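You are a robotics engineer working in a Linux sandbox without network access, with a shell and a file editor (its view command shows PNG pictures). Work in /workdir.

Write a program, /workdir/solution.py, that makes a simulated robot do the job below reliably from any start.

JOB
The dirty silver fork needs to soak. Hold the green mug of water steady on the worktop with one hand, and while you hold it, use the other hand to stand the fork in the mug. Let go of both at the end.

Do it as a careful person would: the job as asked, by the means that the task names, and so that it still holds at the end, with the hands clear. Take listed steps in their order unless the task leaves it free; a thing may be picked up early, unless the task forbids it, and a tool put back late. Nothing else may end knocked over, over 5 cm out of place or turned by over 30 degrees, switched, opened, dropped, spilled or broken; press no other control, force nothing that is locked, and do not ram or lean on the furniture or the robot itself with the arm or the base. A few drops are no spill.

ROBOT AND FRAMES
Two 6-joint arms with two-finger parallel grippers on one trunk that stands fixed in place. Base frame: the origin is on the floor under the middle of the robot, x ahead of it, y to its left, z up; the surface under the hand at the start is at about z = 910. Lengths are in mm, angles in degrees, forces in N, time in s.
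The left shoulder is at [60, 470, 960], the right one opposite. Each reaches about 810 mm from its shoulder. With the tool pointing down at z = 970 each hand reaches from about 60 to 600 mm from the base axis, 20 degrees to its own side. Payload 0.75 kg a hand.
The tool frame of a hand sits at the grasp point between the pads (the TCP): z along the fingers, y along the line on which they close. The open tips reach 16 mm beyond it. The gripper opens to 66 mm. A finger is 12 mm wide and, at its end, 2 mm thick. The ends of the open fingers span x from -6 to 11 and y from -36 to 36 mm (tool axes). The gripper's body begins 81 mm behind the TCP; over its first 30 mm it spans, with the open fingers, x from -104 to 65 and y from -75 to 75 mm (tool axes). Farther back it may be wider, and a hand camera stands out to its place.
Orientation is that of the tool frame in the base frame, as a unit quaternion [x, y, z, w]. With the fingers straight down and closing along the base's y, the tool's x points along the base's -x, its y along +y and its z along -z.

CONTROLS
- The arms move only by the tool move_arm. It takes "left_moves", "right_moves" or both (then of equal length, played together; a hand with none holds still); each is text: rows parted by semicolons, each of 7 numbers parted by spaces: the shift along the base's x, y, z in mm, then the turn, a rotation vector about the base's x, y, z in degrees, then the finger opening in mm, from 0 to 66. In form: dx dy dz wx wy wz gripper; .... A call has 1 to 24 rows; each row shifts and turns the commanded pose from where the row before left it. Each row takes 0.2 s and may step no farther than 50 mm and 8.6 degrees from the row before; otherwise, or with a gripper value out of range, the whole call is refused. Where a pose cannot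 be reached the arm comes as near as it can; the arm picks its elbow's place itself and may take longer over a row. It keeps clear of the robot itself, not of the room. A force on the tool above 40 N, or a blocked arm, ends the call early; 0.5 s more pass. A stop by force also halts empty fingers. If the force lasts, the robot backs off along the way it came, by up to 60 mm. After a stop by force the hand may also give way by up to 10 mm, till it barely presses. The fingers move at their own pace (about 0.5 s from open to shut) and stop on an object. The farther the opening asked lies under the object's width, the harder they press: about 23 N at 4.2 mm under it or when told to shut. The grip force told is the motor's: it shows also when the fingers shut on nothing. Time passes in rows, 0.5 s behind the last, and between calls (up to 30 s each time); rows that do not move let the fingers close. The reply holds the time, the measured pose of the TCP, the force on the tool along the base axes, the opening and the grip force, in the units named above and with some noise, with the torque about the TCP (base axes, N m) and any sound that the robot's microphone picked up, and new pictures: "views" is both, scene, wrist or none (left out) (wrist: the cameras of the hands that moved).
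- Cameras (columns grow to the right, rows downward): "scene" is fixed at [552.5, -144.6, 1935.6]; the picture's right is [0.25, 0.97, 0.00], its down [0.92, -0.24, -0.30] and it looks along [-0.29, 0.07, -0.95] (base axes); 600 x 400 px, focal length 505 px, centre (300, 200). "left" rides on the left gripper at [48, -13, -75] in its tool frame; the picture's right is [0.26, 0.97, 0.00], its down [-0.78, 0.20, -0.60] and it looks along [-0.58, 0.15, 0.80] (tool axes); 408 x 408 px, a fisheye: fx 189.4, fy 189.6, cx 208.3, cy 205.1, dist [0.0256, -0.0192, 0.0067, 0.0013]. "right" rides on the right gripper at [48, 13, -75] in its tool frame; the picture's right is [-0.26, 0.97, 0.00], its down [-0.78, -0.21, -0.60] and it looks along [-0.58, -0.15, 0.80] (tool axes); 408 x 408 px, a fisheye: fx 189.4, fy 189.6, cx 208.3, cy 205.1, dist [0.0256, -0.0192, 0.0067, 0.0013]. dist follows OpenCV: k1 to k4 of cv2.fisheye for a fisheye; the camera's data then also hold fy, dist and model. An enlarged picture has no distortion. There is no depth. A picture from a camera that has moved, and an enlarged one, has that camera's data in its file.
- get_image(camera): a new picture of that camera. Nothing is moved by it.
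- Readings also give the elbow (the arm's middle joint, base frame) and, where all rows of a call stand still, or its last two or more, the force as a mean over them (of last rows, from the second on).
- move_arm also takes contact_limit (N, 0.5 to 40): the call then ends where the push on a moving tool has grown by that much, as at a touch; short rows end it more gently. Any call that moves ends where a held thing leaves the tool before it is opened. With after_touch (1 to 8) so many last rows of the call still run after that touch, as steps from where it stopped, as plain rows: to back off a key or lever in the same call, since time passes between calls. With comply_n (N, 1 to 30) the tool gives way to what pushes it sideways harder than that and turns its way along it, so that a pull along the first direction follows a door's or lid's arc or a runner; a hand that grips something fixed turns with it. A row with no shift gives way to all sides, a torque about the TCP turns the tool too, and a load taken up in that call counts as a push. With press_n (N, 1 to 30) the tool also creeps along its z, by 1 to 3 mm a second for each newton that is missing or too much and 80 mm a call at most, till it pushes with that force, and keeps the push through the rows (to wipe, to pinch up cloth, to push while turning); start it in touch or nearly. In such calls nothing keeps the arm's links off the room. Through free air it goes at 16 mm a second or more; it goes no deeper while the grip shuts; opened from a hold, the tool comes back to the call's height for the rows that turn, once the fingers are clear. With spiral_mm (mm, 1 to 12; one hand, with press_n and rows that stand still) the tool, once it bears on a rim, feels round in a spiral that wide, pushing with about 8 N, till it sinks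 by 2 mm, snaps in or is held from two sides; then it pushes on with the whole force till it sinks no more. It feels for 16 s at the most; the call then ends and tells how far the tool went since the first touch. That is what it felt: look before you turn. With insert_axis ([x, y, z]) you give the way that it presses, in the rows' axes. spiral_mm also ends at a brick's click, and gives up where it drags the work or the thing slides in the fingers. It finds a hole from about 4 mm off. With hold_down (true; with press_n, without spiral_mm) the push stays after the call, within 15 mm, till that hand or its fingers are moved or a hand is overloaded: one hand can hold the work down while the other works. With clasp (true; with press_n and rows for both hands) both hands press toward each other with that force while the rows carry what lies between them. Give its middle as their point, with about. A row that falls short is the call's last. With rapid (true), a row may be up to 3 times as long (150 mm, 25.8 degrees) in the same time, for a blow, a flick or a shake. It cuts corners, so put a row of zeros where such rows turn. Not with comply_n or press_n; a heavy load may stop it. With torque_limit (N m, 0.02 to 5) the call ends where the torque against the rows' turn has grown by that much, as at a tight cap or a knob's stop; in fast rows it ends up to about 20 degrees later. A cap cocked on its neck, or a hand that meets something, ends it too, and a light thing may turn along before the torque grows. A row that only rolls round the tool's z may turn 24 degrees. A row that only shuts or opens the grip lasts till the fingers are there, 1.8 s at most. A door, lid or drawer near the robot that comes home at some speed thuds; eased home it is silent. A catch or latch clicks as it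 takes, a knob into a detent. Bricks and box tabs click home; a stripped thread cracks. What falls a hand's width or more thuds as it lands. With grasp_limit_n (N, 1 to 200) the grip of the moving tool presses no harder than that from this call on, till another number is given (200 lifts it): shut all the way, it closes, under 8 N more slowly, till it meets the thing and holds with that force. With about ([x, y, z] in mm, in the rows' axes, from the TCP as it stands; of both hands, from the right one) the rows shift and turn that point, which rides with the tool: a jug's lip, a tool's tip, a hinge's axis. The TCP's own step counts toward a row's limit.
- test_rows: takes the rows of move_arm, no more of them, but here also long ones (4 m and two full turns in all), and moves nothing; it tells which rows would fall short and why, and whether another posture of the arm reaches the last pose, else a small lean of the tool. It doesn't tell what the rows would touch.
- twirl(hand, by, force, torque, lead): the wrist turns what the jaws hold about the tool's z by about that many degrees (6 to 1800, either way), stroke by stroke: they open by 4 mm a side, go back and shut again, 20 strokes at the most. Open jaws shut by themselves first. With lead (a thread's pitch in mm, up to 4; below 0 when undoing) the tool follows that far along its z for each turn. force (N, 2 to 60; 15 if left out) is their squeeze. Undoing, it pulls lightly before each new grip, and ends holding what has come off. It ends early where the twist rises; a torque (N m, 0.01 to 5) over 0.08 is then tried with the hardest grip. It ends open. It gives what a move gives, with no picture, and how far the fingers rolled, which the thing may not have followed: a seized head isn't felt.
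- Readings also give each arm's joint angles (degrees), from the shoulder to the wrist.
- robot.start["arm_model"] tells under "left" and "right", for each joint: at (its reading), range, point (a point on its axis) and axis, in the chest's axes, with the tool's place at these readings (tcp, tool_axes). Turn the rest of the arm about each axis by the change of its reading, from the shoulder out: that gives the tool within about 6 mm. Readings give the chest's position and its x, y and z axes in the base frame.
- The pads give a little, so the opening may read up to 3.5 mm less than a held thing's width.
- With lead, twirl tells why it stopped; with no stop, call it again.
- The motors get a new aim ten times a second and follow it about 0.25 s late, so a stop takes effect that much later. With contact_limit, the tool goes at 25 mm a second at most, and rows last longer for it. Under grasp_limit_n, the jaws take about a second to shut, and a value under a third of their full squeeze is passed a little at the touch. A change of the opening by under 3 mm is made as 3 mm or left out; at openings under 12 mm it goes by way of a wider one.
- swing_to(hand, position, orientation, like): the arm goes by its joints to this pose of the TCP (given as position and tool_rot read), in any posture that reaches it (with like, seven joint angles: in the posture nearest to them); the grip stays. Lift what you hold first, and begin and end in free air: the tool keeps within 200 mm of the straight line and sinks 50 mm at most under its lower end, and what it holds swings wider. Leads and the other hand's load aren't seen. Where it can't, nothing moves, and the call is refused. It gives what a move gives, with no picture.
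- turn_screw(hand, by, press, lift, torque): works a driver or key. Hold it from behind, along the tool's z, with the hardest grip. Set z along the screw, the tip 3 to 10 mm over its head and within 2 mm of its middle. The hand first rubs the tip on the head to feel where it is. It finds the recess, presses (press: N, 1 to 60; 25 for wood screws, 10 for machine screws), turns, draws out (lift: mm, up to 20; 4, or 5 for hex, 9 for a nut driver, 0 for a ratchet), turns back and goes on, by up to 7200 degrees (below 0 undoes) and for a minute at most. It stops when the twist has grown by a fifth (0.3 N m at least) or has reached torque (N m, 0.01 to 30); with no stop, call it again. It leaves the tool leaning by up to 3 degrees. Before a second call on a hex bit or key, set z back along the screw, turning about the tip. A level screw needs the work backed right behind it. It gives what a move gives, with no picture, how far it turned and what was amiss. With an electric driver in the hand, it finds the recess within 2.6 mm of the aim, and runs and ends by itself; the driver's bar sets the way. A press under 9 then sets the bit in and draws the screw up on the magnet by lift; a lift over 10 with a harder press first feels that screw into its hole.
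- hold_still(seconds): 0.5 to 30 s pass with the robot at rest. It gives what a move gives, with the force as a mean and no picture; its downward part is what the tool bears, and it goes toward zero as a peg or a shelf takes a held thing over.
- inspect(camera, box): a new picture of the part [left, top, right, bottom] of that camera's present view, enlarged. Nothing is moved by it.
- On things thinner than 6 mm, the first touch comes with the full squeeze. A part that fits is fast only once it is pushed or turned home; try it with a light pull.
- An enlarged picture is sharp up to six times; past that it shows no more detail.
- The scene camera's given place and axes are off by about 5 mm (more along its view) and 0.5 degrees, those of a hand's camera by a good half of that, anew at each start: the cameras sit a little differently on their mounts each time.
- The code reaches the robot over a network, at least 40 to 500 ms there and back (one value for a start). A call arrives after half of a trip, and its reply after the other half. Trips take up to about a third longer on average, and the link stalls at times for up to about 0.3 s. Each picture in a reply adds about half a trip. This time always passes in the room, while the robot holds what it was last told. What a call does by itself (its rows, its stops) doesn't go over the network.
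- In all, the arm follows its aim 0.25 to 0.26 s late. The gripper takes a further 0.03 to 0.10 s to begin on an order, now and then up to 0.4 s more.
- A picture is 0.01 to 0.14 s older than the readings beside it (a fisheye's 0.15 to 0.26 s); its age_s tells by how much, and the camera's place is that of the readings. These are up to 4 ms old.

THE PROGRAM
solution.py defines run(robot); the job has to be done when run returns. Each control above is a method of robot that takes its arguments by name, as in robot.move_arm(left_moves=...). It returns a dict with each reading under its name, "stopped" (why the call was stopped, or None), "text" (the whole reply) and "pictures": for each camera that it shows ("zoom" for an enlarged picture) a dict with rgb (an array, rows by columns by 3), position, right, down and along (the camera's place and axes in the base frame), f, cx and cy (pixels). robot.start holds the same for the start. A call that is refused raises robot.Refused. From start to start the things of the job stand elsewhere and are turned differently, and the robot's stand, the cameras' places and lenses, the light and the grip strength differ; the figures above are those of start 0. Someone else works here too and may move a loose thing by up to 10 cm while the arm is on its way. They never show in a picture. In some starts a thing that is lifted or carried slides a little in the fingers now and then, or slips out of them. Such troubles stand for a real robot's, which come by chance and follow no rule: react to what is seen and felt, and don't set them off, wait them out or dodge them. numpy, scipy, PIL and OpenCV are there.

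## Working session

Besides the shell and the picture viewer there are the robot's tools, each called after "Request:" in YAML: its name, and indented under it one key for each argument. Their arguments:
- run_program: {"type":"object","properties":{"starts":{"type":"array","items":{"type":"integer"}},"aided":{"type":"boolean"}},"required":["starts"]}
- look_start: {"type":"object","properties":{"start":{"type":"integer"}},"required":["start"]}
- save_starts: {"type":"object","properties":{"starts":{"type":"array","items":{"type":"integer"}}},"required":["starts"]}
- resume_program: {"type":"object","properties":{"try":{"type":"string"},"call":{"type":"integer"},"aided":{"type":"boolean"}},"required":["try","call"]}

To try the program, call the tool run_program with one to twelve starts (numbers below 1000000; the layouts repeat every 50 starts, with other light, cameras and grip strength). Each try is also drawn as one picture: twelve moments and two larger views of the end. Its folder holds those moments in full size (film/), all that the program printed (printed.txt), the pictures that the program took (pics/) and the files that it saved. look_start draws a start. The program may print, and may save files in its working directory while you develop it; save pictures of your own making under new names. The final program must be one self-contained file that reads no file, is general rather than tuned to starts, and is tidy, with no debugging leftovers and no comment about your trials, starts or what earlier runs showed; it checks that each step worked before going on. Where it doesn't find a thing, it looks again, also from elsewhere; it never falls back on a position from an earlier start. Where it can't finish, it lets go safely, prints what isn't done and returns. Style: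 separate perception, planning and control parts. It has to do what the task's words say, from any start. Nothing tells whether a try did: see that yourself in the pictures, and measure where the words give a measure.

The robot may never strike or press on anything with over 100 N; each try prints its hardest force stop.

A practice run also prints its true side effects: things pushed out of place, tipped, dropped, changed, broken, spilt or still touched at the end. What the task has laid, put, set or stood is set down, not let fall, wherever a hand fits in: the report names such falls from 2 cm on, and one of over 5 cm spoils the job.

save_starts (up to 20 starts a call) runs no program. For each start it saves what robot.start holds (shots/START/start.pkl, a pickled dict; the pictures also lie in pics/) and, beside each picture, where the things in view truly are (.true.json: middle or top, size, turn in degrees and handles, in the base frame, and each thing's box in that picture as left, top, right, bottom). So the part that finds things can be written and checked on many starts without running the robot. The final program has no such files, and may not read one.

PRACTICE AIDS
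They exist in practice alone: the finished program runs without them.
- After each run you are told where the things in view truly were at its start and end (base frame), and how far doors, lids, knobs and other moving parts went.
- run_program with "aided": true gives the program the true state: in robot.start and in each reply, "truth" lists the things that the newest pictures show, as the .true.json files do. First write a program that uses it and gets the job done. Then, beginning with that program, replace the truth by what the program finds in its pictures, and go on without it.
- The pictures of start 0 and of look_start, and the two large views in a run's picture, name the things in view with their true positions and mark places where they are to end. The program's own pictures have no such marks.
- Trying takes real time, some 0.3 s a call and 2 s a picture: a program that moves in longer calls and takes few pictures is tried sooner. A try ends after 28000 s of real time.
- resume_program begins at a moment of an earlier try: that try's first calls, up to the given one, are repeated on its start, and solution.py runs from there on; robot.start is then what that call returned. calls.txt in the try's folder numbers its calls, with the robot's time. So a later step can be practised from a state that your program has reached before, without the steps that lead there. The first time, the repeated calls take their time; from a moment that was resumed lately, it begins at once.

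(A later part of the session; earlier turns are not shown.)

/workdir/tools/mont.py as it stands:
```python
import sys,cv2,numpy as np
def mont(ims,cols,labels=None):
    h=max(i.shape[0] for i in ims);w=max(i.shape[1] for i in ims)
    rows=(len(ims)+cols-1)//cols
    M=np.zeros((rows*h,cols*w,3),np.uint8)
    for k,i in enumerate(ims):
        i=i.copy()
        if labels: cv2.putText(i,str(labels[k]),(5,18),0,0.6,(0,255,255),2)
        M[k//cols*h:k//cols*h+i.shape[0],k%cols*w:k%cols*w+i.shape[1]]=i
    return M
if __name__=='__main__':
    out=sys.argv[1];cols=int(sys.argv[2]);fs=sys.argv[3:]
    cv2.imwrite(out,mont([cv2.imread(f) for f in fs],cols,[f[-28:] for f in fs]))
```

View /workdir/view/a.png

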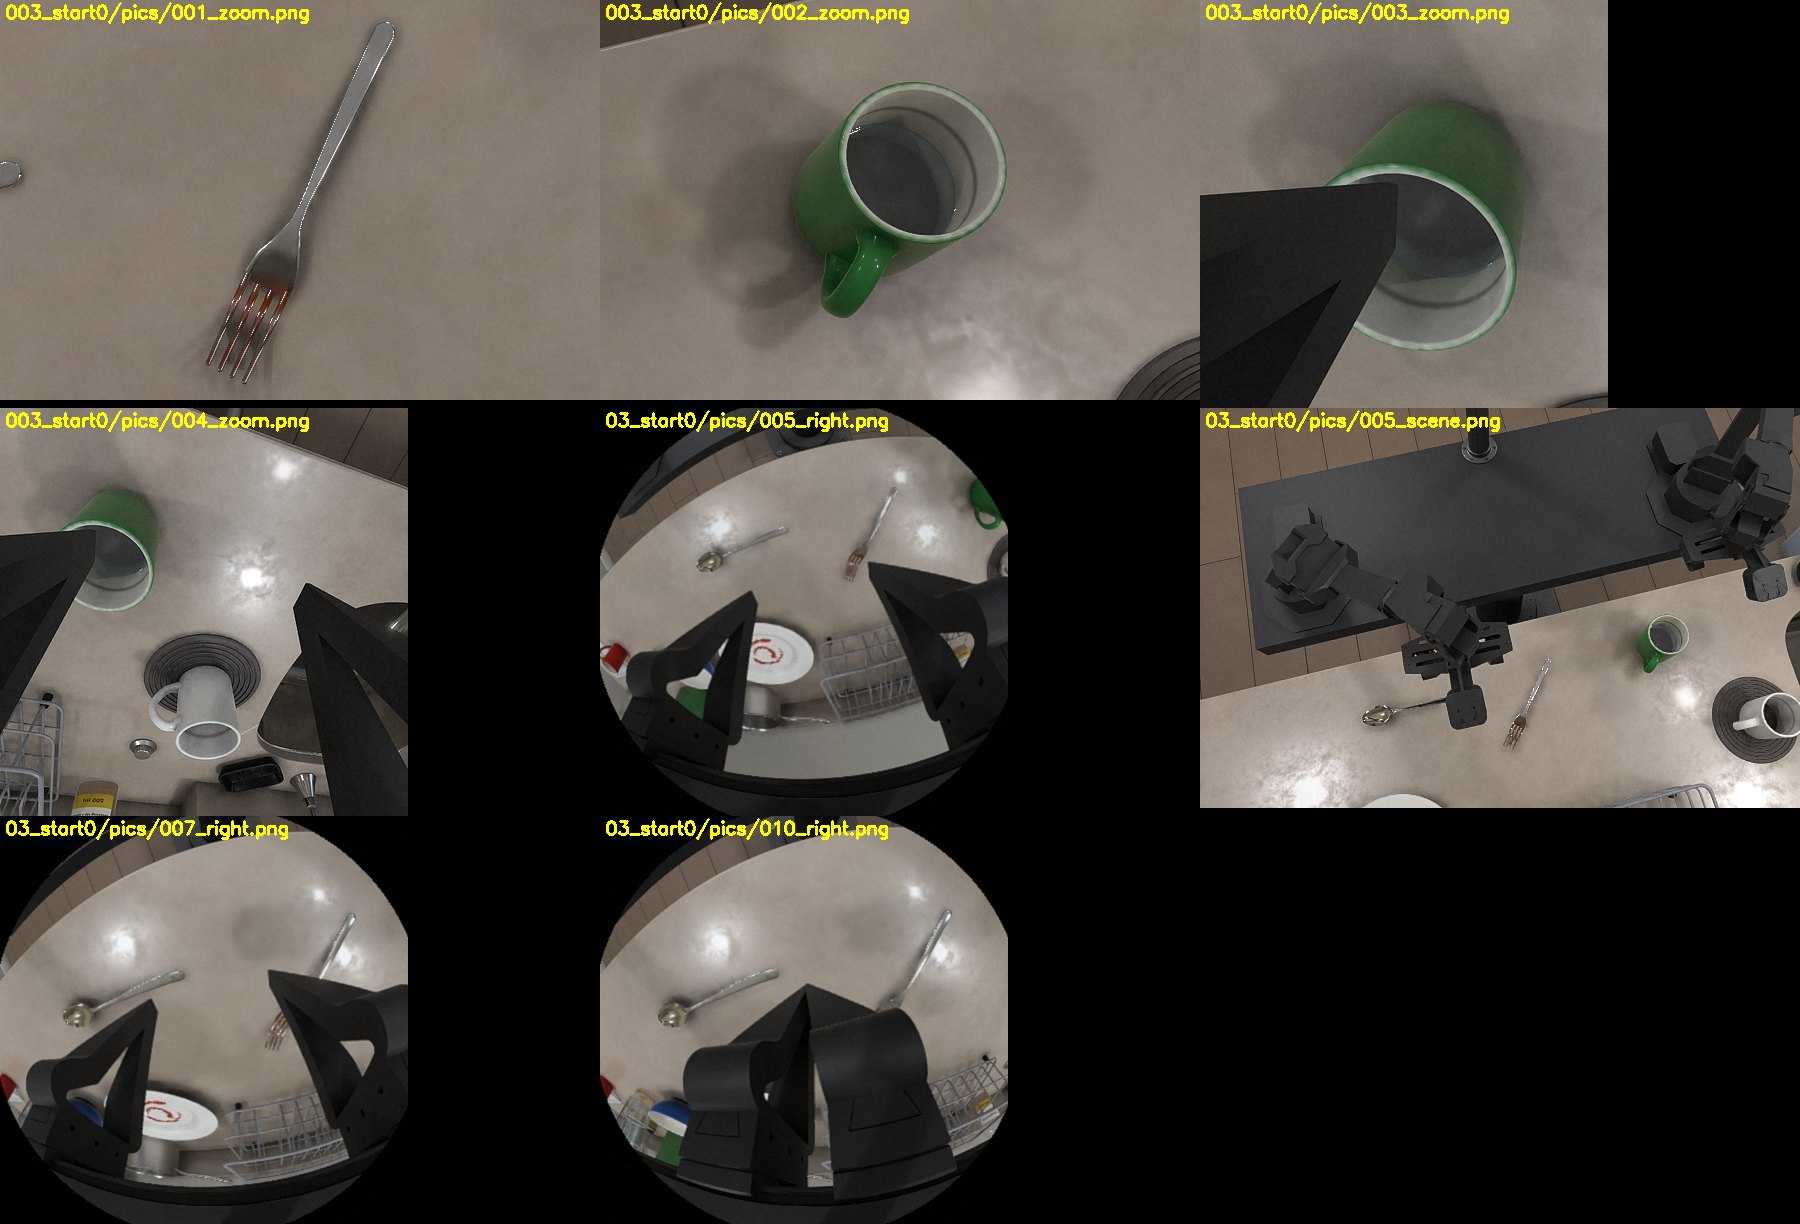

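View /workdir/runs/003_start0/film.png

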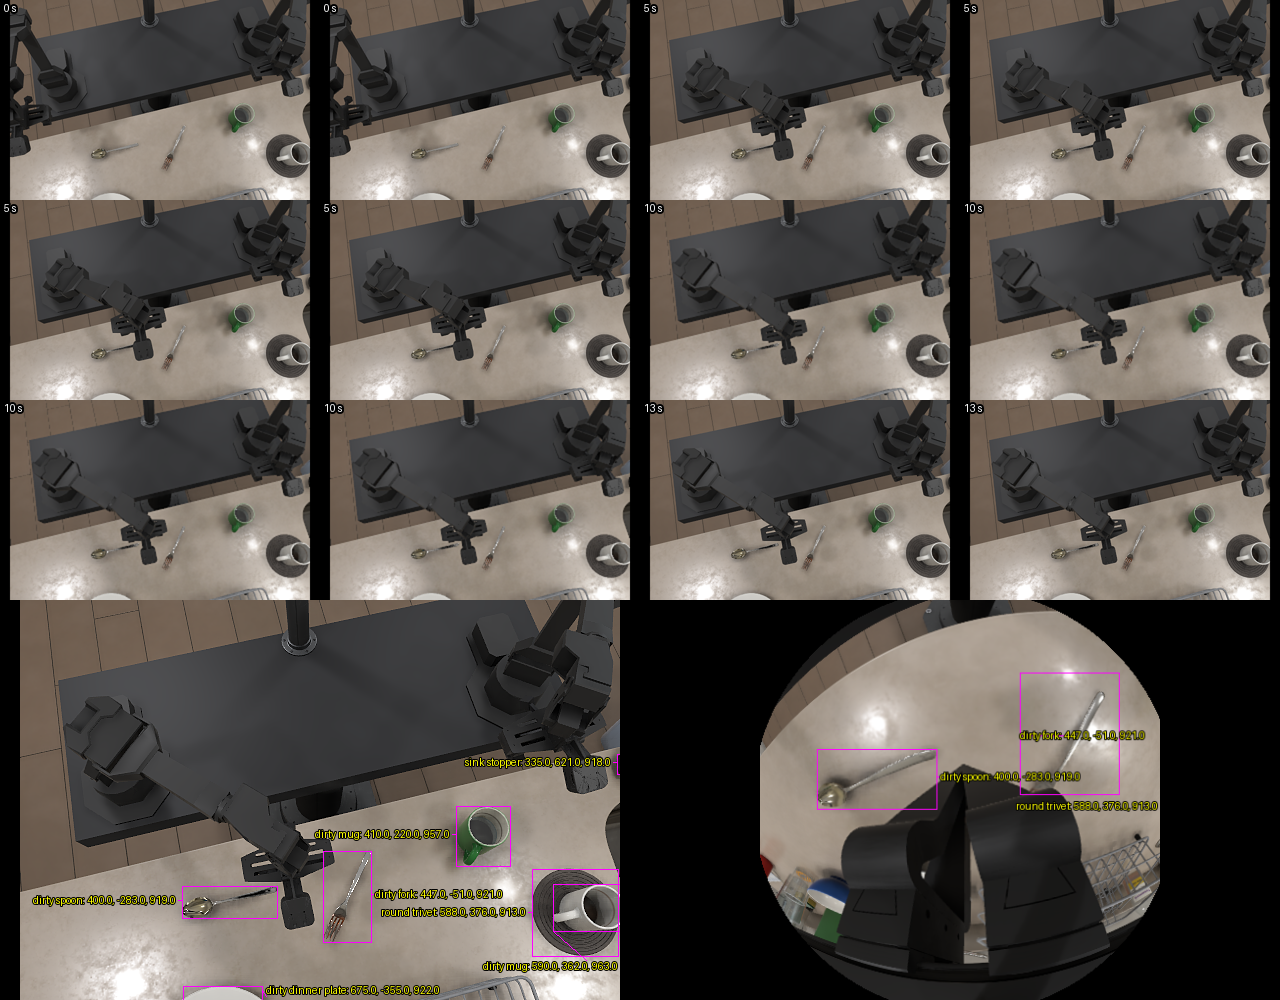

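```bash
cd /workdir
cat > tools/base.py <<'E'
import numpy as np, cv2, pickle
from scipy.spatial.transform import Rotation as Rot
def unit(v):
    v=np.asarray(v,float); return v/np.linalg.norm(v)
def rv(v): return Rot.from_rotvec(np.asarray(v,float),degrees=True).as_matrix()
def logr(R): return Rot.from_matrix(R).as_rotvec(degrees=True)
def frame(z,x):
    z=unit(z); x=unit(np.asarray(x,float)-z*np.dot(x,z)); return np.column_stack([x,np.cross(z,x),z])
def tool(az,el,roll=0):
    a,e=np.radians([az,el])
    z=np.array([np.cos(a)*np.cos(e),np.sin(a)*np.cos(e),-np.sin(e)])
    y=np.array([-np.sin(a),np.cos(a),0])
    return np.column_stack([np.cross(y,z),y,z])@rv([0,0,roll])
def pose(r,h): return np.array(r[h+'_position']),Rot.from_quat(r[h+'_tool_rot']).as_matrix()
class Arm:
    def __init__(s,robot,h):
        s.robot=robot;s.h=h;s.p,s.R=pose(robot.start,h);s.cp,s.cR=s.p.copy(),s.R.copy();s.g=66;s.r=robot.start
    def step(s,d,w=(0,0,0),g=None,n=None,still=0,mm=30,deg=7,**k):
        if g is not None: s.g=g
        d=np.asarray(d,float);w=np.asarray(w,float)
        n=n or int(max(1,np.ceil(np.linalg.norm(d)/mm),np.ceil(np.linalg.norm(w)/deg)))
        rows=[' '.join('%.3f'%x for x in [*(d/n),*(w/n),s.g])]*n+['0 0 0 0 0 0 %g'%s.g]*still
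        for i in range(0,len(rows),24):
            r=s.robot.move_arm(**{s.h+'_moves':';'.join(rows[i:i+24])},**k)
        s.cp=s.cp+d;s.cR=rv(w)@s.cR
        s.p,s.R=pose(r,s.h);s.r=r
        for kk in r:
            if 'reach' in kk or 'short' in kk: print('   ',kk,r[kk])
        if r['stopped']: print('   stopped',r['stopped'])
        return r
    def go(s,p,R,it=1,**k):
        for i in range(it):
            r=s.step(np.asarray(p)-s.p,logr(R@s.R.T),**k)
        return r
    def log(s,t=''):
        print(t,s.h,'t',s.r['clock'],'p',s.p,'p-cmd',(s.p-s.cp).round(1),'rot-cmd',logr(s.R@s.cR.T).round(1),'F',s.r[s.h+'_force'],s.r.get(s.h+'_mean force'),'w',s.r[s.h+'_width'],s.r[s.h+'_finger_force'],'q',s.r[s.h+'_joint angles'])
E
cat tools/base.py > solution.py; cat >> solution.py <<'E'
def run(robot):
    A=Arm(robot,'right')
    A.step([50,200,-100]);A.log('move')
    A.step([0,0,0],still=2);A.log('still')
    A.step([0,0,0],still=2);A.log('still')
    for d in [[0,0,2]]*4+[[0,0,-2]]*4+[[0,2,0]]*4+[[0,-2,0]]*4+[[2,0,0]]*4+[[-2,0,0]]*4:
        A.step(d);A.log(str(d))
    A.step([-50,-200,100]);A.log('back')
    A.step([50,200,-100]);A.log('move')
    A.step([0,0,0],[0,-40,0]);A.log('tilt')
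    A.step([150,100,0]);A.log('far')
    A.step([0,0,-50]);A.log('down')
    A.step([0,0,50]);A.log('up')
    A.step([-150,-100,0],[0,40,0]);A.log('back')
    A.step([-80,-200,0],g=30);A.log('near')
    A.step([0,0,950-A.p[2]]);A.log('low')
    r=A.step([0,0,-40],n=20,contact_limit=5);A.log('touch');print(r['text'])
    A.step([0,0,0],still=2);A.log('still')
    for i in range(5):
        A.step([0,0,-2],still=2);A.log('press')
    for i in range(10):
        A.step([0,0,2],still=2);A.log('release')
    A.step([0,0,50]);A.log('up')
E
```

```text
(no output)
```

Request:
run_program:
  starts: [0]

```text
start 0: the program ran to its end; ended at 78 s after 54 calls; force stops 0; side effects: none; picture: runs/004_start0/film.png
truly, at the start (base frame, mm): dirty mug middle [410.0, 220.0, 957.0], turned -43.0 degrees; dirty fork middle [447.0, -51.0, 921.0], turned -40.0 degrees; dirty spoon middle [400.0, -283.0, 919.0], turned -90.0 degrees; dirty mug middle [590.0, 362.0, 963.0], turned -90.0 degrees; round trivet middle [588.0, 376.0, 913.0], turned -90.0 degrees; dishwasher program dial middle [290.0, 179.0, 777.0], turned to 0.0 degrees (shut 0.0, open 240.0); cereal bowl middle [635.0, -575.0, 944.0], turned -90.0 degrees; sink stopper middle [335.0, 621.0, 918.0], turned -105.0 degrees; top drawer middle [512.0, -462.0, 779.0], slid to 0.0 (shut 0.0, open 475.0); cucumber end middle [651.0, -575.0, 924.0], turned -90.0 degrees; dirty tumbler middle [590.0, -715.0, 956.0], turned -90.0 degrees
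truly, at the end (base frame, mm): dirty mug middle [410.0, 220.0, 957.0], turned -43.0 degrees; dirty fork middle [447.0, -51.0, 921.0], turned -40.0 degrees; dirty spoon middle [400.0, -283.0, 919.0], turned -90.0 degrees; top drawer middle [512.0, -462.0, 779.0], slid to 0.0 (shut 0.0, open 475.0); dirty mug middle [590.0, 362.0, 963.0], turned -90.0 degrees; round trivet middle [588.0, 376.0, 913.0], turned -90.0 degrees; cereal bowl middle [635.0, -575.0, 944.0], turned -90.0 degrees; dishwasher program dial middle [290.0, 179.0, 777.0], turned to 0.0 degrees (shut 0.0, open 240.0); second drawer middle [512.0, -462.0, 635.0], slid to 0.0 (shut 0.0, open 475.0); sink stopper middle [335.0, 621.0, 918.0], turned -105.0 degrees; dishwasher start button middle [299.0, -99.0, 771.0], slid to -0.0 (shut 0.0, open 2.0); dirty dinner plate middle [675.0, -355.0, 922.0], turned -90.0 degrees
truly, parts that move: dishwasher program dial turns from 0 (shut) to 240 (open) degrees: 0 at the start, 0 to 0 on the way, 0 at the end; top drawer slides from 0 (shut) to 475 (open) mm: 0 at the start, 0 to 0 on the way, 0 at the end; second drawer slides from 0 (shut) to 475 (open) mm: 0 at the start, 0 to 0 on the way, 0 at the end; dishwasher start button slides from 0 (shut) to 2 (open) mm: -0 at the start, -0 to -0 on the way, -0 at the end
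.3, 7.2] [0.42, 0.88, 6.69] w 30.0 0.1 q [-0.2, -20.7, 0.0, 141.4, 0.0, 59.1, -0.3]
press right t 60.9 p [ 269.4 -470.8  907.5] p-cmd [-1.1 -0.3  3.1] rot-cmd [ 0.1 -0.7  0.1] F [0.2, -1.3, 6.2] [0.14, -0.9, 6.83] w 30.0 0.1 q [-0.2, -20.4, 0.0, 141.4, 0.0, 58.7, -0.3]
press right t 62.4 p [ 269.1 -470.7  906. ] p-cmd [-1.4 -0.2  3.6] rot-cmd [ 0.1 -0.7  0.1] F [0.7, -2.0, 6.8] [0.29, -1.49, 6.43] w 30.0 0.1 q [-0.2, -20.3, 0.0, 141.6, 0.0, 58.4, -0.3]
release right t 63.8 p [ 268.7 -470.5  905.8] p-cmd [-1.8  0.   1.4] rot-cmd [ 0.1 -0.6  0.1] F [0.1, -2.1, 0.9] [0.47, -1.7, 1.1] w 30.0 0.0 q [-0.1, -20.2, 0.0, 141.7, 0.0, 58.4, -0.3]
release right t 65.3 p [ 266.9 -470.4  905.8] p-cmd [-3.6  0.1 -0.6] rot-cmd [0.1 0.  0.1] F [1.9, 1.3, -2.5] [1.82, 1.03, -2.15] w 30.0 0.0 q [-0.1, -20.2, 0.0, 141.7, 0.0, 58.9, -0.3]
release right t 66.7 p [ 265.3 -470.4  905.8] p-cmd [-5.2  0.1 -2.6] rot-cmd [0.1 0.3 0.1] F [-1.7, -2.0, -6.1] [0.02, -0.59, -5.65] w 30.0 0.1 q [-0.1, -20.2, 0.0, 141.7, 0.0, 59.3, -0.2]
release right t 68.2 p [ 265.2 -470.4  907.1] p-cmd [-5.3  0.1 -3.3] rot-cmd [0.1 0.7 0.1] F [-0.4, 0.9, -9.3] [-1.14, 1.05, -7.71] w 30.0 0.1 q [-0.1, -20.3, 0.0, 141.5, 0.0, 59.8, -0.2]
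release right t 69.7 p [ 265.6 -470.4  908.9] p-cmd [-4.9  0.1 -3.5] rot-cmd [0.1 0.8 0.1] F [-1.1, -1.6, -8.7] [-0.36, -0.65, -8.16] w 30.0 0.1 q [-0.1, -20.3, 0.0, 141.1, 0.0, 60.4, -0.2]
release right t 71.2 p [ 264.6 -470.2  910.2] p-cmd [-5.9  0.3 -4.2] rot-cmd [0.1 0.9 0.1] F [1.8, -0.9, -8.1] [2.47, 0.0, -9.06] w 30.0 0.0 q [-0.1, -20.6, 0.0, 141.0, 0.0, 60.9, -0.2]
release right t 72.6 p [ 265.3 -470.3  912.2] p-cmd [-5.2  0.2 -4.2] rot-cmd [0.1 0.9 0.1] F [1.5, -1.1, -10.0] [1.67, -1.02, -9.84] w 30.0 0.1 q [-0.1, -20.7, 0.0, 140.6, 0.0, 61.4, -0.2]
release right t 74.1 p [ 265.2 -470.1  914.4] p-cmd [-5.3  0.4 -4. ] rot-cmd [0.1 0.9 0.1] F [0.9, -1.7, -8.8] [1.14, -1.01, -9.05] w 30.0 0.0 q [-0.1, -20.9, 0.0, 140.4, 0.0, 61.8, -0.2]
release right t 75.5 p [ 264.7 -470.3  915.6] p-cmd [-5.8  0.2 -4.8] rot-cmd [0.1 1.  0.1] F [1.9, 2.2, -10.2] [1.68, 1.15, -9.53] w 30.0 0.0 q [-0.1, -21.1, 0.0, 140.2, 0.0, 62.3, -0.2]
release right t 77.0 p [ 265.3 -470.3  917.9] p-cmd [-5.2  0.2 -4.5] rot-cmd [0.1 1.  0.1] F [1.9, 1.2, -9.6] [2.14, 1.42, -9.53] w 30.0 0.0 q [-0.1, -21.3, 0.0, 139.9, 0.0, 62.8, -0.2]
up right t 78.3 p [ 265.9 -470.6  965.9] p-cmd [-4.6 -0.1 -6.5] rot-cmd [0.1 1.  0.1] F [2.4, -1.0, -7.6] None w 30.0 0.0 q [-0.2, -25.5, 0.0, 133.1, 0.0, 73.8, -0.3]
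```

```bash
cd /workdir; cat $(ls -d runs/* | tail -1)/printed.txt | sed 's/ right t / /; s/  */ /g' | cut -c1-200
```

```text
move 2.3 p [ 348.2 -274.6 1056. ] p-cmd [-2.3 -4.1 -2.6] rot-cmd [-0.6 0.1 0.1] F [-9.5, -6.9, -5.9] None w 65.9 0.2 q [34.3, -1.6, 0.0, 92.7, -0.3, 89.8, 34.1]
still 3.7 p [ 348.9 -273.7 1056. ] p-cmd [-1.6 -3.2 -2.6] rot-cmd [-0.5 0. 0.1] F [-8.5, -6.7, -5.0] [-9.32, -7.58, -4.48] w 65.9 0.1 q [34.4, -1.5, 0.0, 92.6, -0.3, 89.7, 34.2]
still 5.2 p [ 349.1 -273.4 1056.3] p-cmd [-1.4 -2.9 -2.3] rot-cmd [-0.5 0. 0.2] F [-8.1, -7.4, -3.4] [-8.28, -6.76, -3.98] w 65.9 0.0 q [34.4, -1.4, 0.0, 92.5, -0.3, 89.7, 34.2]
[0, 0, 2] 6.2 p [ 349.7 -272.9 1057.6] p-cmd [-0.8 -2.4 -3. ] rot-cmd [-0.5 -0.1 0.1] F [-9.1, -7.2, -7.0] None w 65.9 0.0 q [34.4, -1.4, 0.0, 92.2, -0.3, 89.7, 34.2]
[0, 0, 2] 7.3 p [ 348.5 -272.6 1057.9] p-cmd [-2. -2.1 -4.7] rot-cmd [-0.5 0. 0.1] F [-8.5, -6.5, -7.4] None w 65.9 0.1 q [34.5, -1.4, 0.0, 92.1, -0.3, 90.0, 34.4]
[0, 0, 2] 8.3 p [ 348.5 -272.3 1060.2] p-cmd [-2. -1.8 -4.4] rot-cmd [-0.5 0. 0.1] F [-8.2, -5.1, -7.3] None w 65.9 0.0 q [34.6, -1.4, 0.0, 91.7, -0.3, 90.4, 34.4]
[0, 0, 2] 9.4 p [ 348.9 -271.9 1064.3] p-cmd [-1.6 -1.4 -2.3] rot-cmd [-0.5 0. 0.1] F [-10.0, -6.8, -7.7] None w 65.9 0.1 q [34.6, -1.4, 0.0, 90.9, -0.3, 91.1, 34.4]
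[0, 0, -2] 10.5 p [ 349.1 -271.6 1064.6] p-cmd [-1.4 -1.1 0. ] rot-cmd [-0.3 -0.1 0.1] F [-1.7, -2.1, 1.8] None w 65.9 0.0 q [34.6, -1.4, 0.0, 90.9, -0.3, 91.0, 34.4]
[0, 0, -2] 11.5 p [ 350. -271. 1064.3] p-cmd [-0.5 -0.5 1.7] rot-cmd [-0.2 -0.3 0.1] F [2.4, 0.8, 5.1] None w 65.9 0.1 q [34.6, -1.4, 0.0, 90.9, -0.3, 90.7, 34.4]
[0, 0, -2] 12.5 p [ 349.5 -270.8 1061.5] p-cmd [-1. -0.3 0.9] rot-cmd [-0.2 -0.3 0.1] F [2.7, 0.6, 6.3] None w 65.9 0.0 q [34.7, -1.4, 0.0, 91.4, -0.3, 90.2, 34.5]
[0, 0, -2] 13.6 p [ 349.3 -270.6 1059.4] p-cmd [-1.2 -0.1 0.8] rot-cmd [-0.2 -0.2 0.1] F [4.2, 1.0, 5.8] None w 65.9 0.1 q [34.7, -1.4, 0.0, 91.8, -0.2, 89.9, 34.6]
[0, 2, 0] 14.6 p [ 348.2 -269.2 1059.5] p-cmd [-2.3 -0.7 0.9] rot-cmd [-0.2 -0.2 0.1] F [-3.0, -2.4, 1.1] None w 65.9 0.0 q [35.0, -1.4, 0.0, 91.8, -0.2, 89.9, 34.8]
[0, 2, 0] 15.7 p [ 348.3 -268.1 1058.6] p-cmd [-2.2 -1.6 0. ] rot-cmd [-0.2 -0.2 0.1] F [-2.5, -3.2, 2.7] None w 65.9 0.0 q [35.2, -1.3, 0.0, 91.8, -0.2, 89.7, 35.0]
[0, 2, 0] 16.8 p [ 347.7 -267. 1057.8] p-cmd [-2.8 -2.5 -0.8] rot-cmd [-0.3 -0.1 0.1] F [-9.1, -5.8, -4.8] None w 65.9 0.1 q [35.4, -1.1, 0.0, 91.8, -0.2, 89.7, 35.2]
[0, 2, 0] 17.8 p [ 347.7 -265. 1057.5] p-cmd [-2.8 -2.5 -1.1] rot-cmd [-0.3 -0.1 0.1] F [-10.4, -7.7, -7.3] None w 65.9 0.0 q [35.6, -0.9, 0.0, 91.6, -0.3, 89.8, 35.5]
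[0, -2, 0] 18.9 p [ 347.9 -264.9 1057.5] p-cmd [-2.6 -0.4 -1.1] rot-cmd [-0.3 -0.1 0.1] F [-8.2, -5.4, -4.8] None w 65.9 0.0 q [35.6, -0.9, 0.0, 91.6, -0.2, 89.8, 35.5]
[0, -2, 0] 19.9 p [ 348.9 -266.5 1057.5] p-cmd [-1.6 0. -1.1] rot-cmd [-0.3 -0.1 0.1] F [-5.4, -2.3, -2.1] None w 65.9 0.1 q [35.3, -0.9, 0.0, 91.5, -0.2, 89.8, 35.1]
[0, -2, 0] 20.9 p [ 349.8 -268.2 1057.4] p-cmd [-0.7 0.3 -1.2] rot-cmd [-0.3 -0.1 0.1] F [-2.4, -0.4, -1.5] None w 65.9 0.1 q [35.0, -0.9, 0.0, 91.5, -0.2, 89.8, 34.8]
[0, -2, 0] 22.0 p [ 351.1 -269.7 1057.4] p-cmd [ 0.6 0.8 -1.2] rot-cmd [-0.3 0. 0.1] F [2.3, 2.6, 1.1] None w 65.9 0.1 q [34.7, -0.8, 0.0, 91.5, -0.2, 89.8, 34.5]
[2, 0, 0] 23.1 p [ 351.7 -270.7 1057.5] p-cmd [-0.8 -0.2 -1.1] rot-cmd [-0.3 0. 0.1] F [-6.0, -3.6, -4.4] None w 65.9 0.1 q [34.5, -0.8, 0.0, 91.5, -0.2, 89.9, 34.3]
[2, 0, 0] 24.1 p [ 352.4 -271.5 1057.4] p-cmd [-2.1 -1. -1.2] rot-cmd [-0.3 0. 0.1] F [-10.2, -5.8, -5.9] None w 65.9 0.1 q [34.4, -0.8, 0.0, 91.5, -0.2, 89.9, 34.2]
[2, 0, 0] 25.1 p [ 354.6 -271. 1057.8] p-cmd [-1.9 -0.5 -0.8] rot-cmd [-0.3 -0.1 0.1] F [-11.3, -7.1, -7.4] None w 65.9 0.2 q [34.2, -0.5, 0.0, 91.0, -0.2, 90.0, 34.0]
[2, 0, 0] 26.2 p [ 355.2 -271.5 1057.5] p-cmd [-3.3 -1. -1.1] rot-cmd [-0.3 0. 0.1] F [-11.9, -6.0, -6.5] None w 65.9 0.0 q [34.1, -0.3, 0.0, 90.9, -0.2, 90.0, 33.9]
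[-2, 0, 0] 27.2 p [ 355.4 -271.5 1057.5] p-cmd [-1.1 -1. -1.1] rot-cmd [-0.3 0. 0.1] F [-0.7, -1.7, 0.9] None w 65.9 0.0 q [34.0, -0.3, 0.0, 90.9, -0.2, 90.0, 33.9]
[-2, 0, 0] 28.3 p [ 355.2 -271.2 1057.4] p-cmd [ 0.7 -0.7 -1.2] rot-cmd [-0.3 0. 0.1] F [1.3, -0.8, 3.5] None w 65.9 0.2 q [34.1, -0.3, 0.0, 90.9, -0.2, 90.0, 33.9]
[-2, 0, 0] 29.4 p [ 354. -270.5 1056.3] p-cmd [ 1.5 0. -2.3] rot-cmd [-0.5 0. 0.1] F [7.5, 3.1, 4.4] None w 65.9 0.0 q [34.3, -0.3, 0.0, 91.1, -0.2, 90.0, 34.1]
[-2, 0, 0] 30.4 p [ 351.7 -270.8 1053.6] p-cmd [ 1.2 -0.3 -5. ] rot-cmd [-0.8 0.6 0.1] F [9.9, 6.3, 5.6] None w 65.9 0.0 q [34.5, -0.3, 0.0, 91.7, -0.2, 89.9, 34.3]
back 32.9 p [ 302.2 -471.6 1152.8] p-cmd [ 1.7 -1.1 -5.8] rot-cmd [-0.1 1.1 0.2] F [1.8, 0.5, -7.2] None w 65.9 0.0 q [-0.2, -18.5, 0.0, 91.2, -0.2, 108.8, -0.5]
move 35.4 p [ 345. -272.8 1057.8] p-cmd [-5.5 -2.3 -0.8] rot-cmd [-0.6 0.1 0.1] F [-10.4, -7.0, -5.3] None w 65.9 0.1 q [34.8, -1.9, 0.0, 92.7, -0.2, 90.1, 34.7]
tilt 37.5 p [ 349.4 -269.4 1052.4] p-cmd [-1.1 1.1 -6.2] rot-cmd [-0.8 0.9 -0.5] F [8.2, 9.1, 4.1] None w 65.9 0.1 q [51.1, -17.3, 0.0, 118.1, -35.6, 58.9, 64.6]
far 39.7 p [ 495.3 -172.7 1054.4] p-cmd [-5.2 -2.2 -4.2] rot-cmd [-0.7 0. 0.3] F [-11.4, -10.6, -5.4] None w 65.9 0.0 q [44.2, 14.1, 0.0, 81.3, -31.8, 58.6, 54.2]
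down 41.0 p [ 496.9 -171.6 1010.2] p-cmd [-3.6 -1.1 1.6] rot-cmd [-0.2 -0.1 -0. ] F [0.2, 1.8, 5.8] None w 65.9 0.1 q [44.1, 15.7, 0.0, 87.5, -34.8, 51.8, 59.8]
up 42.2 p [ 497.7 -171.5 1037.5] p-cmd [ -2.8 -1. -21.1] rot-cmd [-1.8 1.2 -0. ] F [-2.3, -3.0, -6.9] None w 65.9 0.0 q [44.1, 15.8, 0.0, 81.6, -32.0, 58.3, 54.6]
back 44.7 p [ 351.3 -267.4 1049.8] p-cmd [ 0.8 3.1 -8.8] rot-cmd [-1. 0.7 0.1] F [8.6, 6.8, 1.1] None w 65.9 0.1 q [35.1, 0.1, 0.0, 91.9, -0.4, 89.5, 34.9]
near 47.2 p [ 271.9 -472.6 1056.2] p-cmd [ 1.4 -2.1 -2.4] rot-cmd [0. 0.2 0.2] F [11.3, 0.9, 4.6] None w 30.0 0.0 q [-0.6, -27.5, 0.0, 117.1, -0.1, 91.1, -0.8]
low 48.9 p [ 267.2 -471.8 957.2] p-cmd [-3.3 -1.3 4.8] rot-cmd [ 0. -0.7 0.1] F [1.3, 0.1, 6.2] None w 30.0 0.1 q [-0.5, -25.8, 0.0, 135.1, -0.1, 70.5, -0.6]
touch 53.7 p [ 268.6 -470.6 915.3] p-cmd [-1.9 -0.1 2.9] rot-cmd [ 0. -0.7 0.1] F [0.7, 0.7, 6.7] None w 30.0 0.0 q [-0.1, -21.5, 0.0, 140.6, -0.1, 60.7, -0.3]
clock: 53.7
left_position: [312.8, 278.7, 1157.1]
left_tool_rot: [0.0, 1.0, 0.002, -0.002]
left_force: [0.5, -0.7, 0.5]
left_ft_torque: [0.02, -0.01, 0.0]
left_width: 65.9
left_finger_force: 0.1
left_joint angles: [37.1, -5.1, 0.0, 77.1, 0.0, 108.3, 37.0]
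left_elbow: [86.0, 449.8, 1263.8]
right_position: [268.6, -470.6, 915.3]
right_tool_rot: [-0.001, 1.0, -0.001, 0.003]
right_force: [0.7, 0.7, 6.7]
right_ft_torque: [-0.05, 0.33, 0.05]
right_width: 30.0
right_finger_force: 0.0
right_joint angles: [-0.1, -21.5, 0.0, 140.6, -0.1, 60.7, -0.3]
right_elbow: [6.1, -469.9, 1261.1]
right joints allow a turn about the tool's z of: [170.0, -170.0]
chest position: [-0.1, 0.0, 960.2]
chest axes: [[1.0, 0.0, 0.0], [0.0, 1.0, 0.0], [0.0, 0.0, 1.0]]
still 55.2 p [ 268.4 -470.6 914.9] p-cmd [-2.1 -0.1 2.5] rot-cmd [ 0.1 -0.6 0.1] F [0.7, 1.1, 7.0] [-0.04, 1.21, 6.46] w 30.0 0.1 q [-0.2, -21.4, 0.0, 140.6, -0.1, 60.6, -0.3]
press 56.6 p [ 269. -471. 913.4] p-cmd [-1.5 -0.5 3. ] rot-cmd [ 0.1 -0.7 0.1] F [1.0, 2.0, 7.0] [0.2, 1.24, 6.49] w 30.0 0.1 q [-0.2, -21.2, 0.0, 140.7, 0.0, 60.2, -0.3]
press 58.0 p [ 269.1 -470.8 912.3] p-cmd [-1.4 -0.3 3.9] rot-cmd [ 0.1 -0.7 0.1] F [0.0, -1.6, 5.5] [0.31, -1.2, 6.94] w 30.0 0.0 q [-0.2, -21.1, 0.0, 140.9, 0.0, 59.9, -0.3]
press 59.5 p [ 268.5 -471.1 909. ] p-cmd [-2. -0.6 2.6] rot-cmd [ 0.1 -0.7 0.1] F [-0.3, 1.3, 7.2] [0.42, 0.88, 6.69] w 30.0 0.1 q [-0.2, -20.7, 0.0, 141.4, 0.0, 59.1, -0.3]
press 60.9 p [ 269.4 -470.8 907.5] p-cmd [-1.1 -0.3 3.1] rot-cmd [ 0.1 -0.7 0.1] F [0.2, -1.3, 6.2] [0.14, -0.9, 6.83] w 30.0 0.1 q [-0.2, -20.4, 0.0, 141.4, 0.0, 58.7, -0.3]
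press 62.4 p [ 269.1 -470.7 906. ] p-cmd [-1.4 -0.2 3.6] rot-cmd [ 0.1 -0.7 0.1] F [0.7, -2.0, 6.8] [0.29, -1.49, 6.43] w 30.0 0.1 q [-0.2, -20.3, 0.0, 141.6, 0.0, 58.4, -0.3]
release 63.8 p [ 268.7 -470.5 905.8] p-cmd [-1.8 0. 1.4] rot-cmd [ 0.1 -0.6 0.1] F [0.1, -2.1, 0.9] [0.47, -1.7, 1.1] w 30.0 0.0 q [-0.1, -20.2, 0.0, 141.7, 0.0, 58.4, -0.3]
release 65.3 p [ 266.9 -470.4 905.8] p-cmd [-3.6 0.1 -0.6] rot-cmd [0.1 0. 0.1] F [1.9, 1.3, -2.5] [1.82, 1.03, -2.15] w 30.0 0.0 q [-0.1, -20.2, 0.0, 141.7, 0.0, 58.9, -0.3]
release 66.7 p [ 265.3 -470.4 905.8] p-cmd [-5.2 0.1 -2.6] rot-cmd [0.1 0.3 0.1] F [-1.7, -2.0, -6.1] [0.02, -0.59, -5.65] w 30.0 0.1 q [-0.1, -20.2, 0.0, 141.7, 0.0, 59.3, -0.2]
release 68.2 p [ 265.2 -470.4 907.1] p-cmd [-5.3 0.1 -3.3] rot-cmd [0.1 0.7 0.1] F [-0.4, 0.9, -9.3] [-1.14, 1.05, -7.71] w 30.0 0.1 q [-0.1, -20.3, 0.0, 141.5, 0.0, 59.8, -0.2]
release 69.7 p [ 265.6 -470.4 908.9] p-cmd [-4.9 0.1 -3.5] rot-cmd [0.1 0.8 0.1] F [-1.1, -1.6, -8.7] [-0.36, -0.65, -8.16] w 30.0 0.1 q [-0.1, -20.3, 0.0, 141.1, 0.0, 60.4, -0.2]
release 71.2 p [ 264.6 -470.2 910.2] p-cmd [-5.9 0.3 -4.2] rot-cmd [0.1 0.9 0.1] F [1.8, -0.9, -8.1] [2.47, 0.0, -9.06] w 30.0 0.0 q [-0.1, -20.6, 0.0, 141.0, 0.0, 60.9, -0.2]
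release 72.6 p [ 265.3 -470.3 912.2] p-cmd [-5.2 0.2 -4.2] rot-cmd [0.1 0.9 0.1] F [1.5, -1.1, -10.0] [1.67, -1.02, -9.84] w 30.0 0.1 q [-0.1, -20.7, 0.0, 140.6, 0.0, 61.4, -0.2]
release 74.1 p [ 265.2 -470.1 914.4] p-cmd [-5.3 0.4 -4. ] rot-cmd [0.1 0.9 0.1] F [0.9, -1.7, -8.8] [1.14, -1.01, -9.05] w 30.0 0.0 q [-0.1, -20.9, 0.0, 140.4, 0.0, 61.8, -0.2]
release 75.5 p [ 264.7 -470.3 915.6] p-cmd [-5.8 0.2 -4.8] rot-cmd [0.1 1. 0.1] F [1.9, 2.2, -10.2] [1.68, 1.15, -9.53] w 30.0 0.0 q [-0.1, -21.1, 0.0, 140.2, 0.0, 62.3, -0.2]
release 77.0 p [ 265.3 -470.3 917.9] p-cmd [-5.2 0.2 -4.5] rot-cmd [0.1 1. 0.1] F [1.9, 1.2, -9.6] [2.14, 1.42, -9.53] w 30.0 0.0 q [-0.1, -21.3, 0.0, 139.9, 0.0, 62.8, -0.2]
up 78.3 p [ 265.9 -470.6 965.9] p-cmd [-4.6 -0.1 -6.5] rot-cmd [0.1 1. 0.1] F [2.4, -1.0, -7.6] None w 30.0 0.0 q [-0.2, -25.5, 0.0, 133.1, 0.0, 73.8, -0.3]
```

```bash
cd /workdir
cat tools/base.py > solution.py; cat >> solution.py <<'E'
def proj(pic,P):
    d=np.asarray(P,float)-pic['position'];x,y,z=d@pic['right'],d@pic['down'],d@pic['along']
    if 'dist' in pic:
        r=np.hypot(x,y);t=np.arctan2(r,z);k=pic['dist'];td=t*(1+k[0]*t**2+k[1]*t**4+k[2]*t**6+k[3]*t**8)
        return np.array([pic['cx']+pic['f']*td*x/r,pic['cy']+pic['fy']*td*y/r])
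    return np.array([pic['cx']+pic['f']*x/z,pic['cy']+pic['f']*y/z])
def zoom(robot,cam,pic,P,h):
    u=proj(pic,P);W,H=(600,400) if cam=='scene' else (408,408)
    return robot.inspect(camera=cam,box=[int(max(0,u[0]-h)),int(max(0,u[1]-h)),int(min(W,u[0]+h)),int(min(H,u[1]+h))])
def run(robot):
    T=robot.start['truth'];m=T[0];f=T[1]
    A=Arm(robot,'right');L=Arm(robot,'left')
    sc=robot.start['pictures']['scene']
    A.go([400,-230,1100],tool(83,0),it=2,g=66)
    zoom(robot,'scene',sc,A.p-70*A.R[:,2],90);A.log()
    A.go([400,-230,1100],tool(83,0,90),it=2,g=66)
    zoom(robot,'scene',sc,A.p-70*A.R[:,2],90);A.log()
    A.go([400,-230,1100],tool(83,0),it=1,g=12)
    zoom(robot,'scene',sc,A.p-70*A.R[:,2],90);A.log()
    A.go([440,-70,1050],tool(83,30),it=1,g=66)
    A.go([440,-70,955],tool(83,30),it=2,g=66);A.log()
    p=robot.get_image(camera='right')['pictures']['right']
    zoom(robot,'right',p,f['centre'],110)
    c=np.array(f['centre']);d=np.array([np.cos(np.radians(f['yaw'])),np.sin(np.radians(f['yaw'])),0])
    for s in (-60,0,60): zoom(robot,'right',p,c+s*d,45)
    A.go([400,-200,1100],tool(83,30),it=1)
    L.go([450,200,1100],tool(0,35),it=1)
    L.go([450,200,990],tool(0,35),it=2);L.log()
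    p=robot.get_image(camera='left')['pictures']['left']
    zoom(robot,'left',p,m['centre'],75)
    zoom(robot,'scene',sc,m['centre'],35)
E
```

```text
(no output)
```

Request:
run_program:
  starts: [2]
  aided: true

```text
start 2: the program ran to its end; ended at 28 s after 23 calls; force stops 0; side effects: none; picture: runs/005_start2/film.png
truly, at the start (base frame, mm): dirty mug middle [582.0, 194.0, 957.0], turned -90.0 degrees; dirty fork middle [455.0, 37.0, 921.0], turned 173.0 degrees; mug coffee top [582.0, 212.0, 917.0], turned -90.0 degrees; dirty spoon middle [400.0, -243.0, 919.0], turned -90.0 degrees; dirty mug middle [590.0, 362.0, 963.0], turned -90.0 degrees; round trivet middle [588.0, 376.0, 913.0], turned -90.0 degrees; dishwasher program dial middle [290.0, 179.0, 777.0], turned to 0.0 degrees (shut 0.0, open 240.0); carrot end middle [623.0, -559.0, 924.0], turned -90.0 degrees; sink stopper middle [335.0, 621.0, 918.0], turned -105.0 degrees; cereal bowl middle [635.0, -575.0, 944.0], turned -90.0 degrees; carrot end middle [621.0, -590.0, 924.0], turned -90.0 degrees; top drawer middle [512.0, -462.0, 779.0], slid to 0.0 (shut 0.0, open 475.0); cucumber end middle [651.0, -575.0, 924.0], turned -90.0 degrees; dirty tumbler middle [590.0, -715.0, 956.0], turned -90.0 degrees
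truly, at the end (base frame, mm): dirty mug middle [582.0, 194.0, 957.0], turned -90.0 degrees; dirty fork middle [455.0, 37.0, 921.0], turned 173.0 degrees; mug coffee top [582.0, 212.0, 917.0], turned -90.0 degrees; dirty spoon middle [400.0, -243.0, 919.0], turned -90.0 degrees; dirty mug middle [590.0, 362.0, 963.0], turned -90.0 degrees; round trivet middle [588.0, 376.0, 913.0], turned -90.0 degrees; dirty dinner plate middle [675.0, -355.0, 922.0], turned -90.0 degrees; disposer button middle [780.0, 325.0, 923.0], slid to -0.0 (shut 0.0, open 6.0); dish rack middle [820.0, -10.0, 973.0], turned -90.0 degrees; sink stopper middle [335.0, 621.0, 918.0], turned -105.0 degrees; carrot end middle [623.0, -559.0, 924.0], turned -90.0 degrees
truly, parts that move: dishwasher program dial turns from 0 (shut) to 240 (open) degrees: 0 at the start, 0 to 0 on the way, 0 at the end; top drawer slides from 0 (shut) to 475 (open) mm: 0 at the start, 0 to 0 on the way, 0 at the end; disposer button slides from 0 (shut) to 6 (open) mm: -0 at the start, -0 to -0 on the way, -0 at the end
 right t 5.0 p [ 399.4 -229.3 1100.3] p-cmd [-3.2 -3.1 -2.1] rot-cmd [ 0.1  1.  -0.1] F [-14.1, -2.5, -0.3] None w 66.1 0.1 q [7.6, 1.1, 0.0, 121.1, 97.9, 78.1, -122.8]
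 right t 9.5 p [ 402.2 -229.6 1098.4] p-cmd [ 2.5 -0.8 -6.5] rot-cmd [-0.4  1.7 -0.7] F [5.8, 2.0, -1.1] None w 66.1 0.1 q [7.6, 1.3, 0.0, 120.9, 97.9, 77.5, -32.7]
 right t 13.2 p [ 399.2 -229.3 1097.3] p-cmd [ 1.7 -0.1 -9.2] rot-cmd [0.5 2.3 0. ] F [4.7, -0.6, -4.1] None w 12.1 0.1 q [7.6, 1.2, 0.0, 121.0, 97.1, 78.0, -122.2]
 right t 17.9 p [440.6 -68.4 956.2] p-cmd [-1.3  1.   2. ] rot-cmd [ 0.3 -0.2  0.5] F [2.5, 3.0, 5.7] None w 66.1 0.1 q [32.7, 22.8, 0.0, 98.8, 78.2, 42.8, -105.5]
 left t 26.6 p [449.  199.3 985.6] p-cmd [-1.5 -0.2 -3.9] rot-cmd [-0.1 -0.  -0.5] F [0.5, -1.3, 1.4] None w 66.1 0.1 q [50.1, 6.4, 0.0, 113.6, -69.1, 42.0, 96.8]
```

```bash
cd /workdir; P=$(ls -d runs/* | tail -1)/pics; ls $P/*.png;  python3 tools/mont.py view/a.png 3 $(ls $P/*.png | grep -v 000_)
```

```text
runs/005_start2/pics/000_left.png
runs/005_start2/pics/000_right.png
runs/005_start2/pics/000_scene.png
runs/005_start2/pics/003_zoom.png
runs/005_start2/pics/007_zoom.png
runs/005_start2/pics/010_zoom.png
runs/005_start2/pics/014_right.png
runs/005_start2/pics/015_zoom.png
runs/005_start2/pics/017_zoom.png
runs/005_start2/pics/018_zoom.png
runs/005_start2/pics/019_zoom.png
runs/005_start2/pics/025_left.png
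runs/005_start2/pics/026_zoom.png
runs/005_start2/pics/027_zoom.png
```

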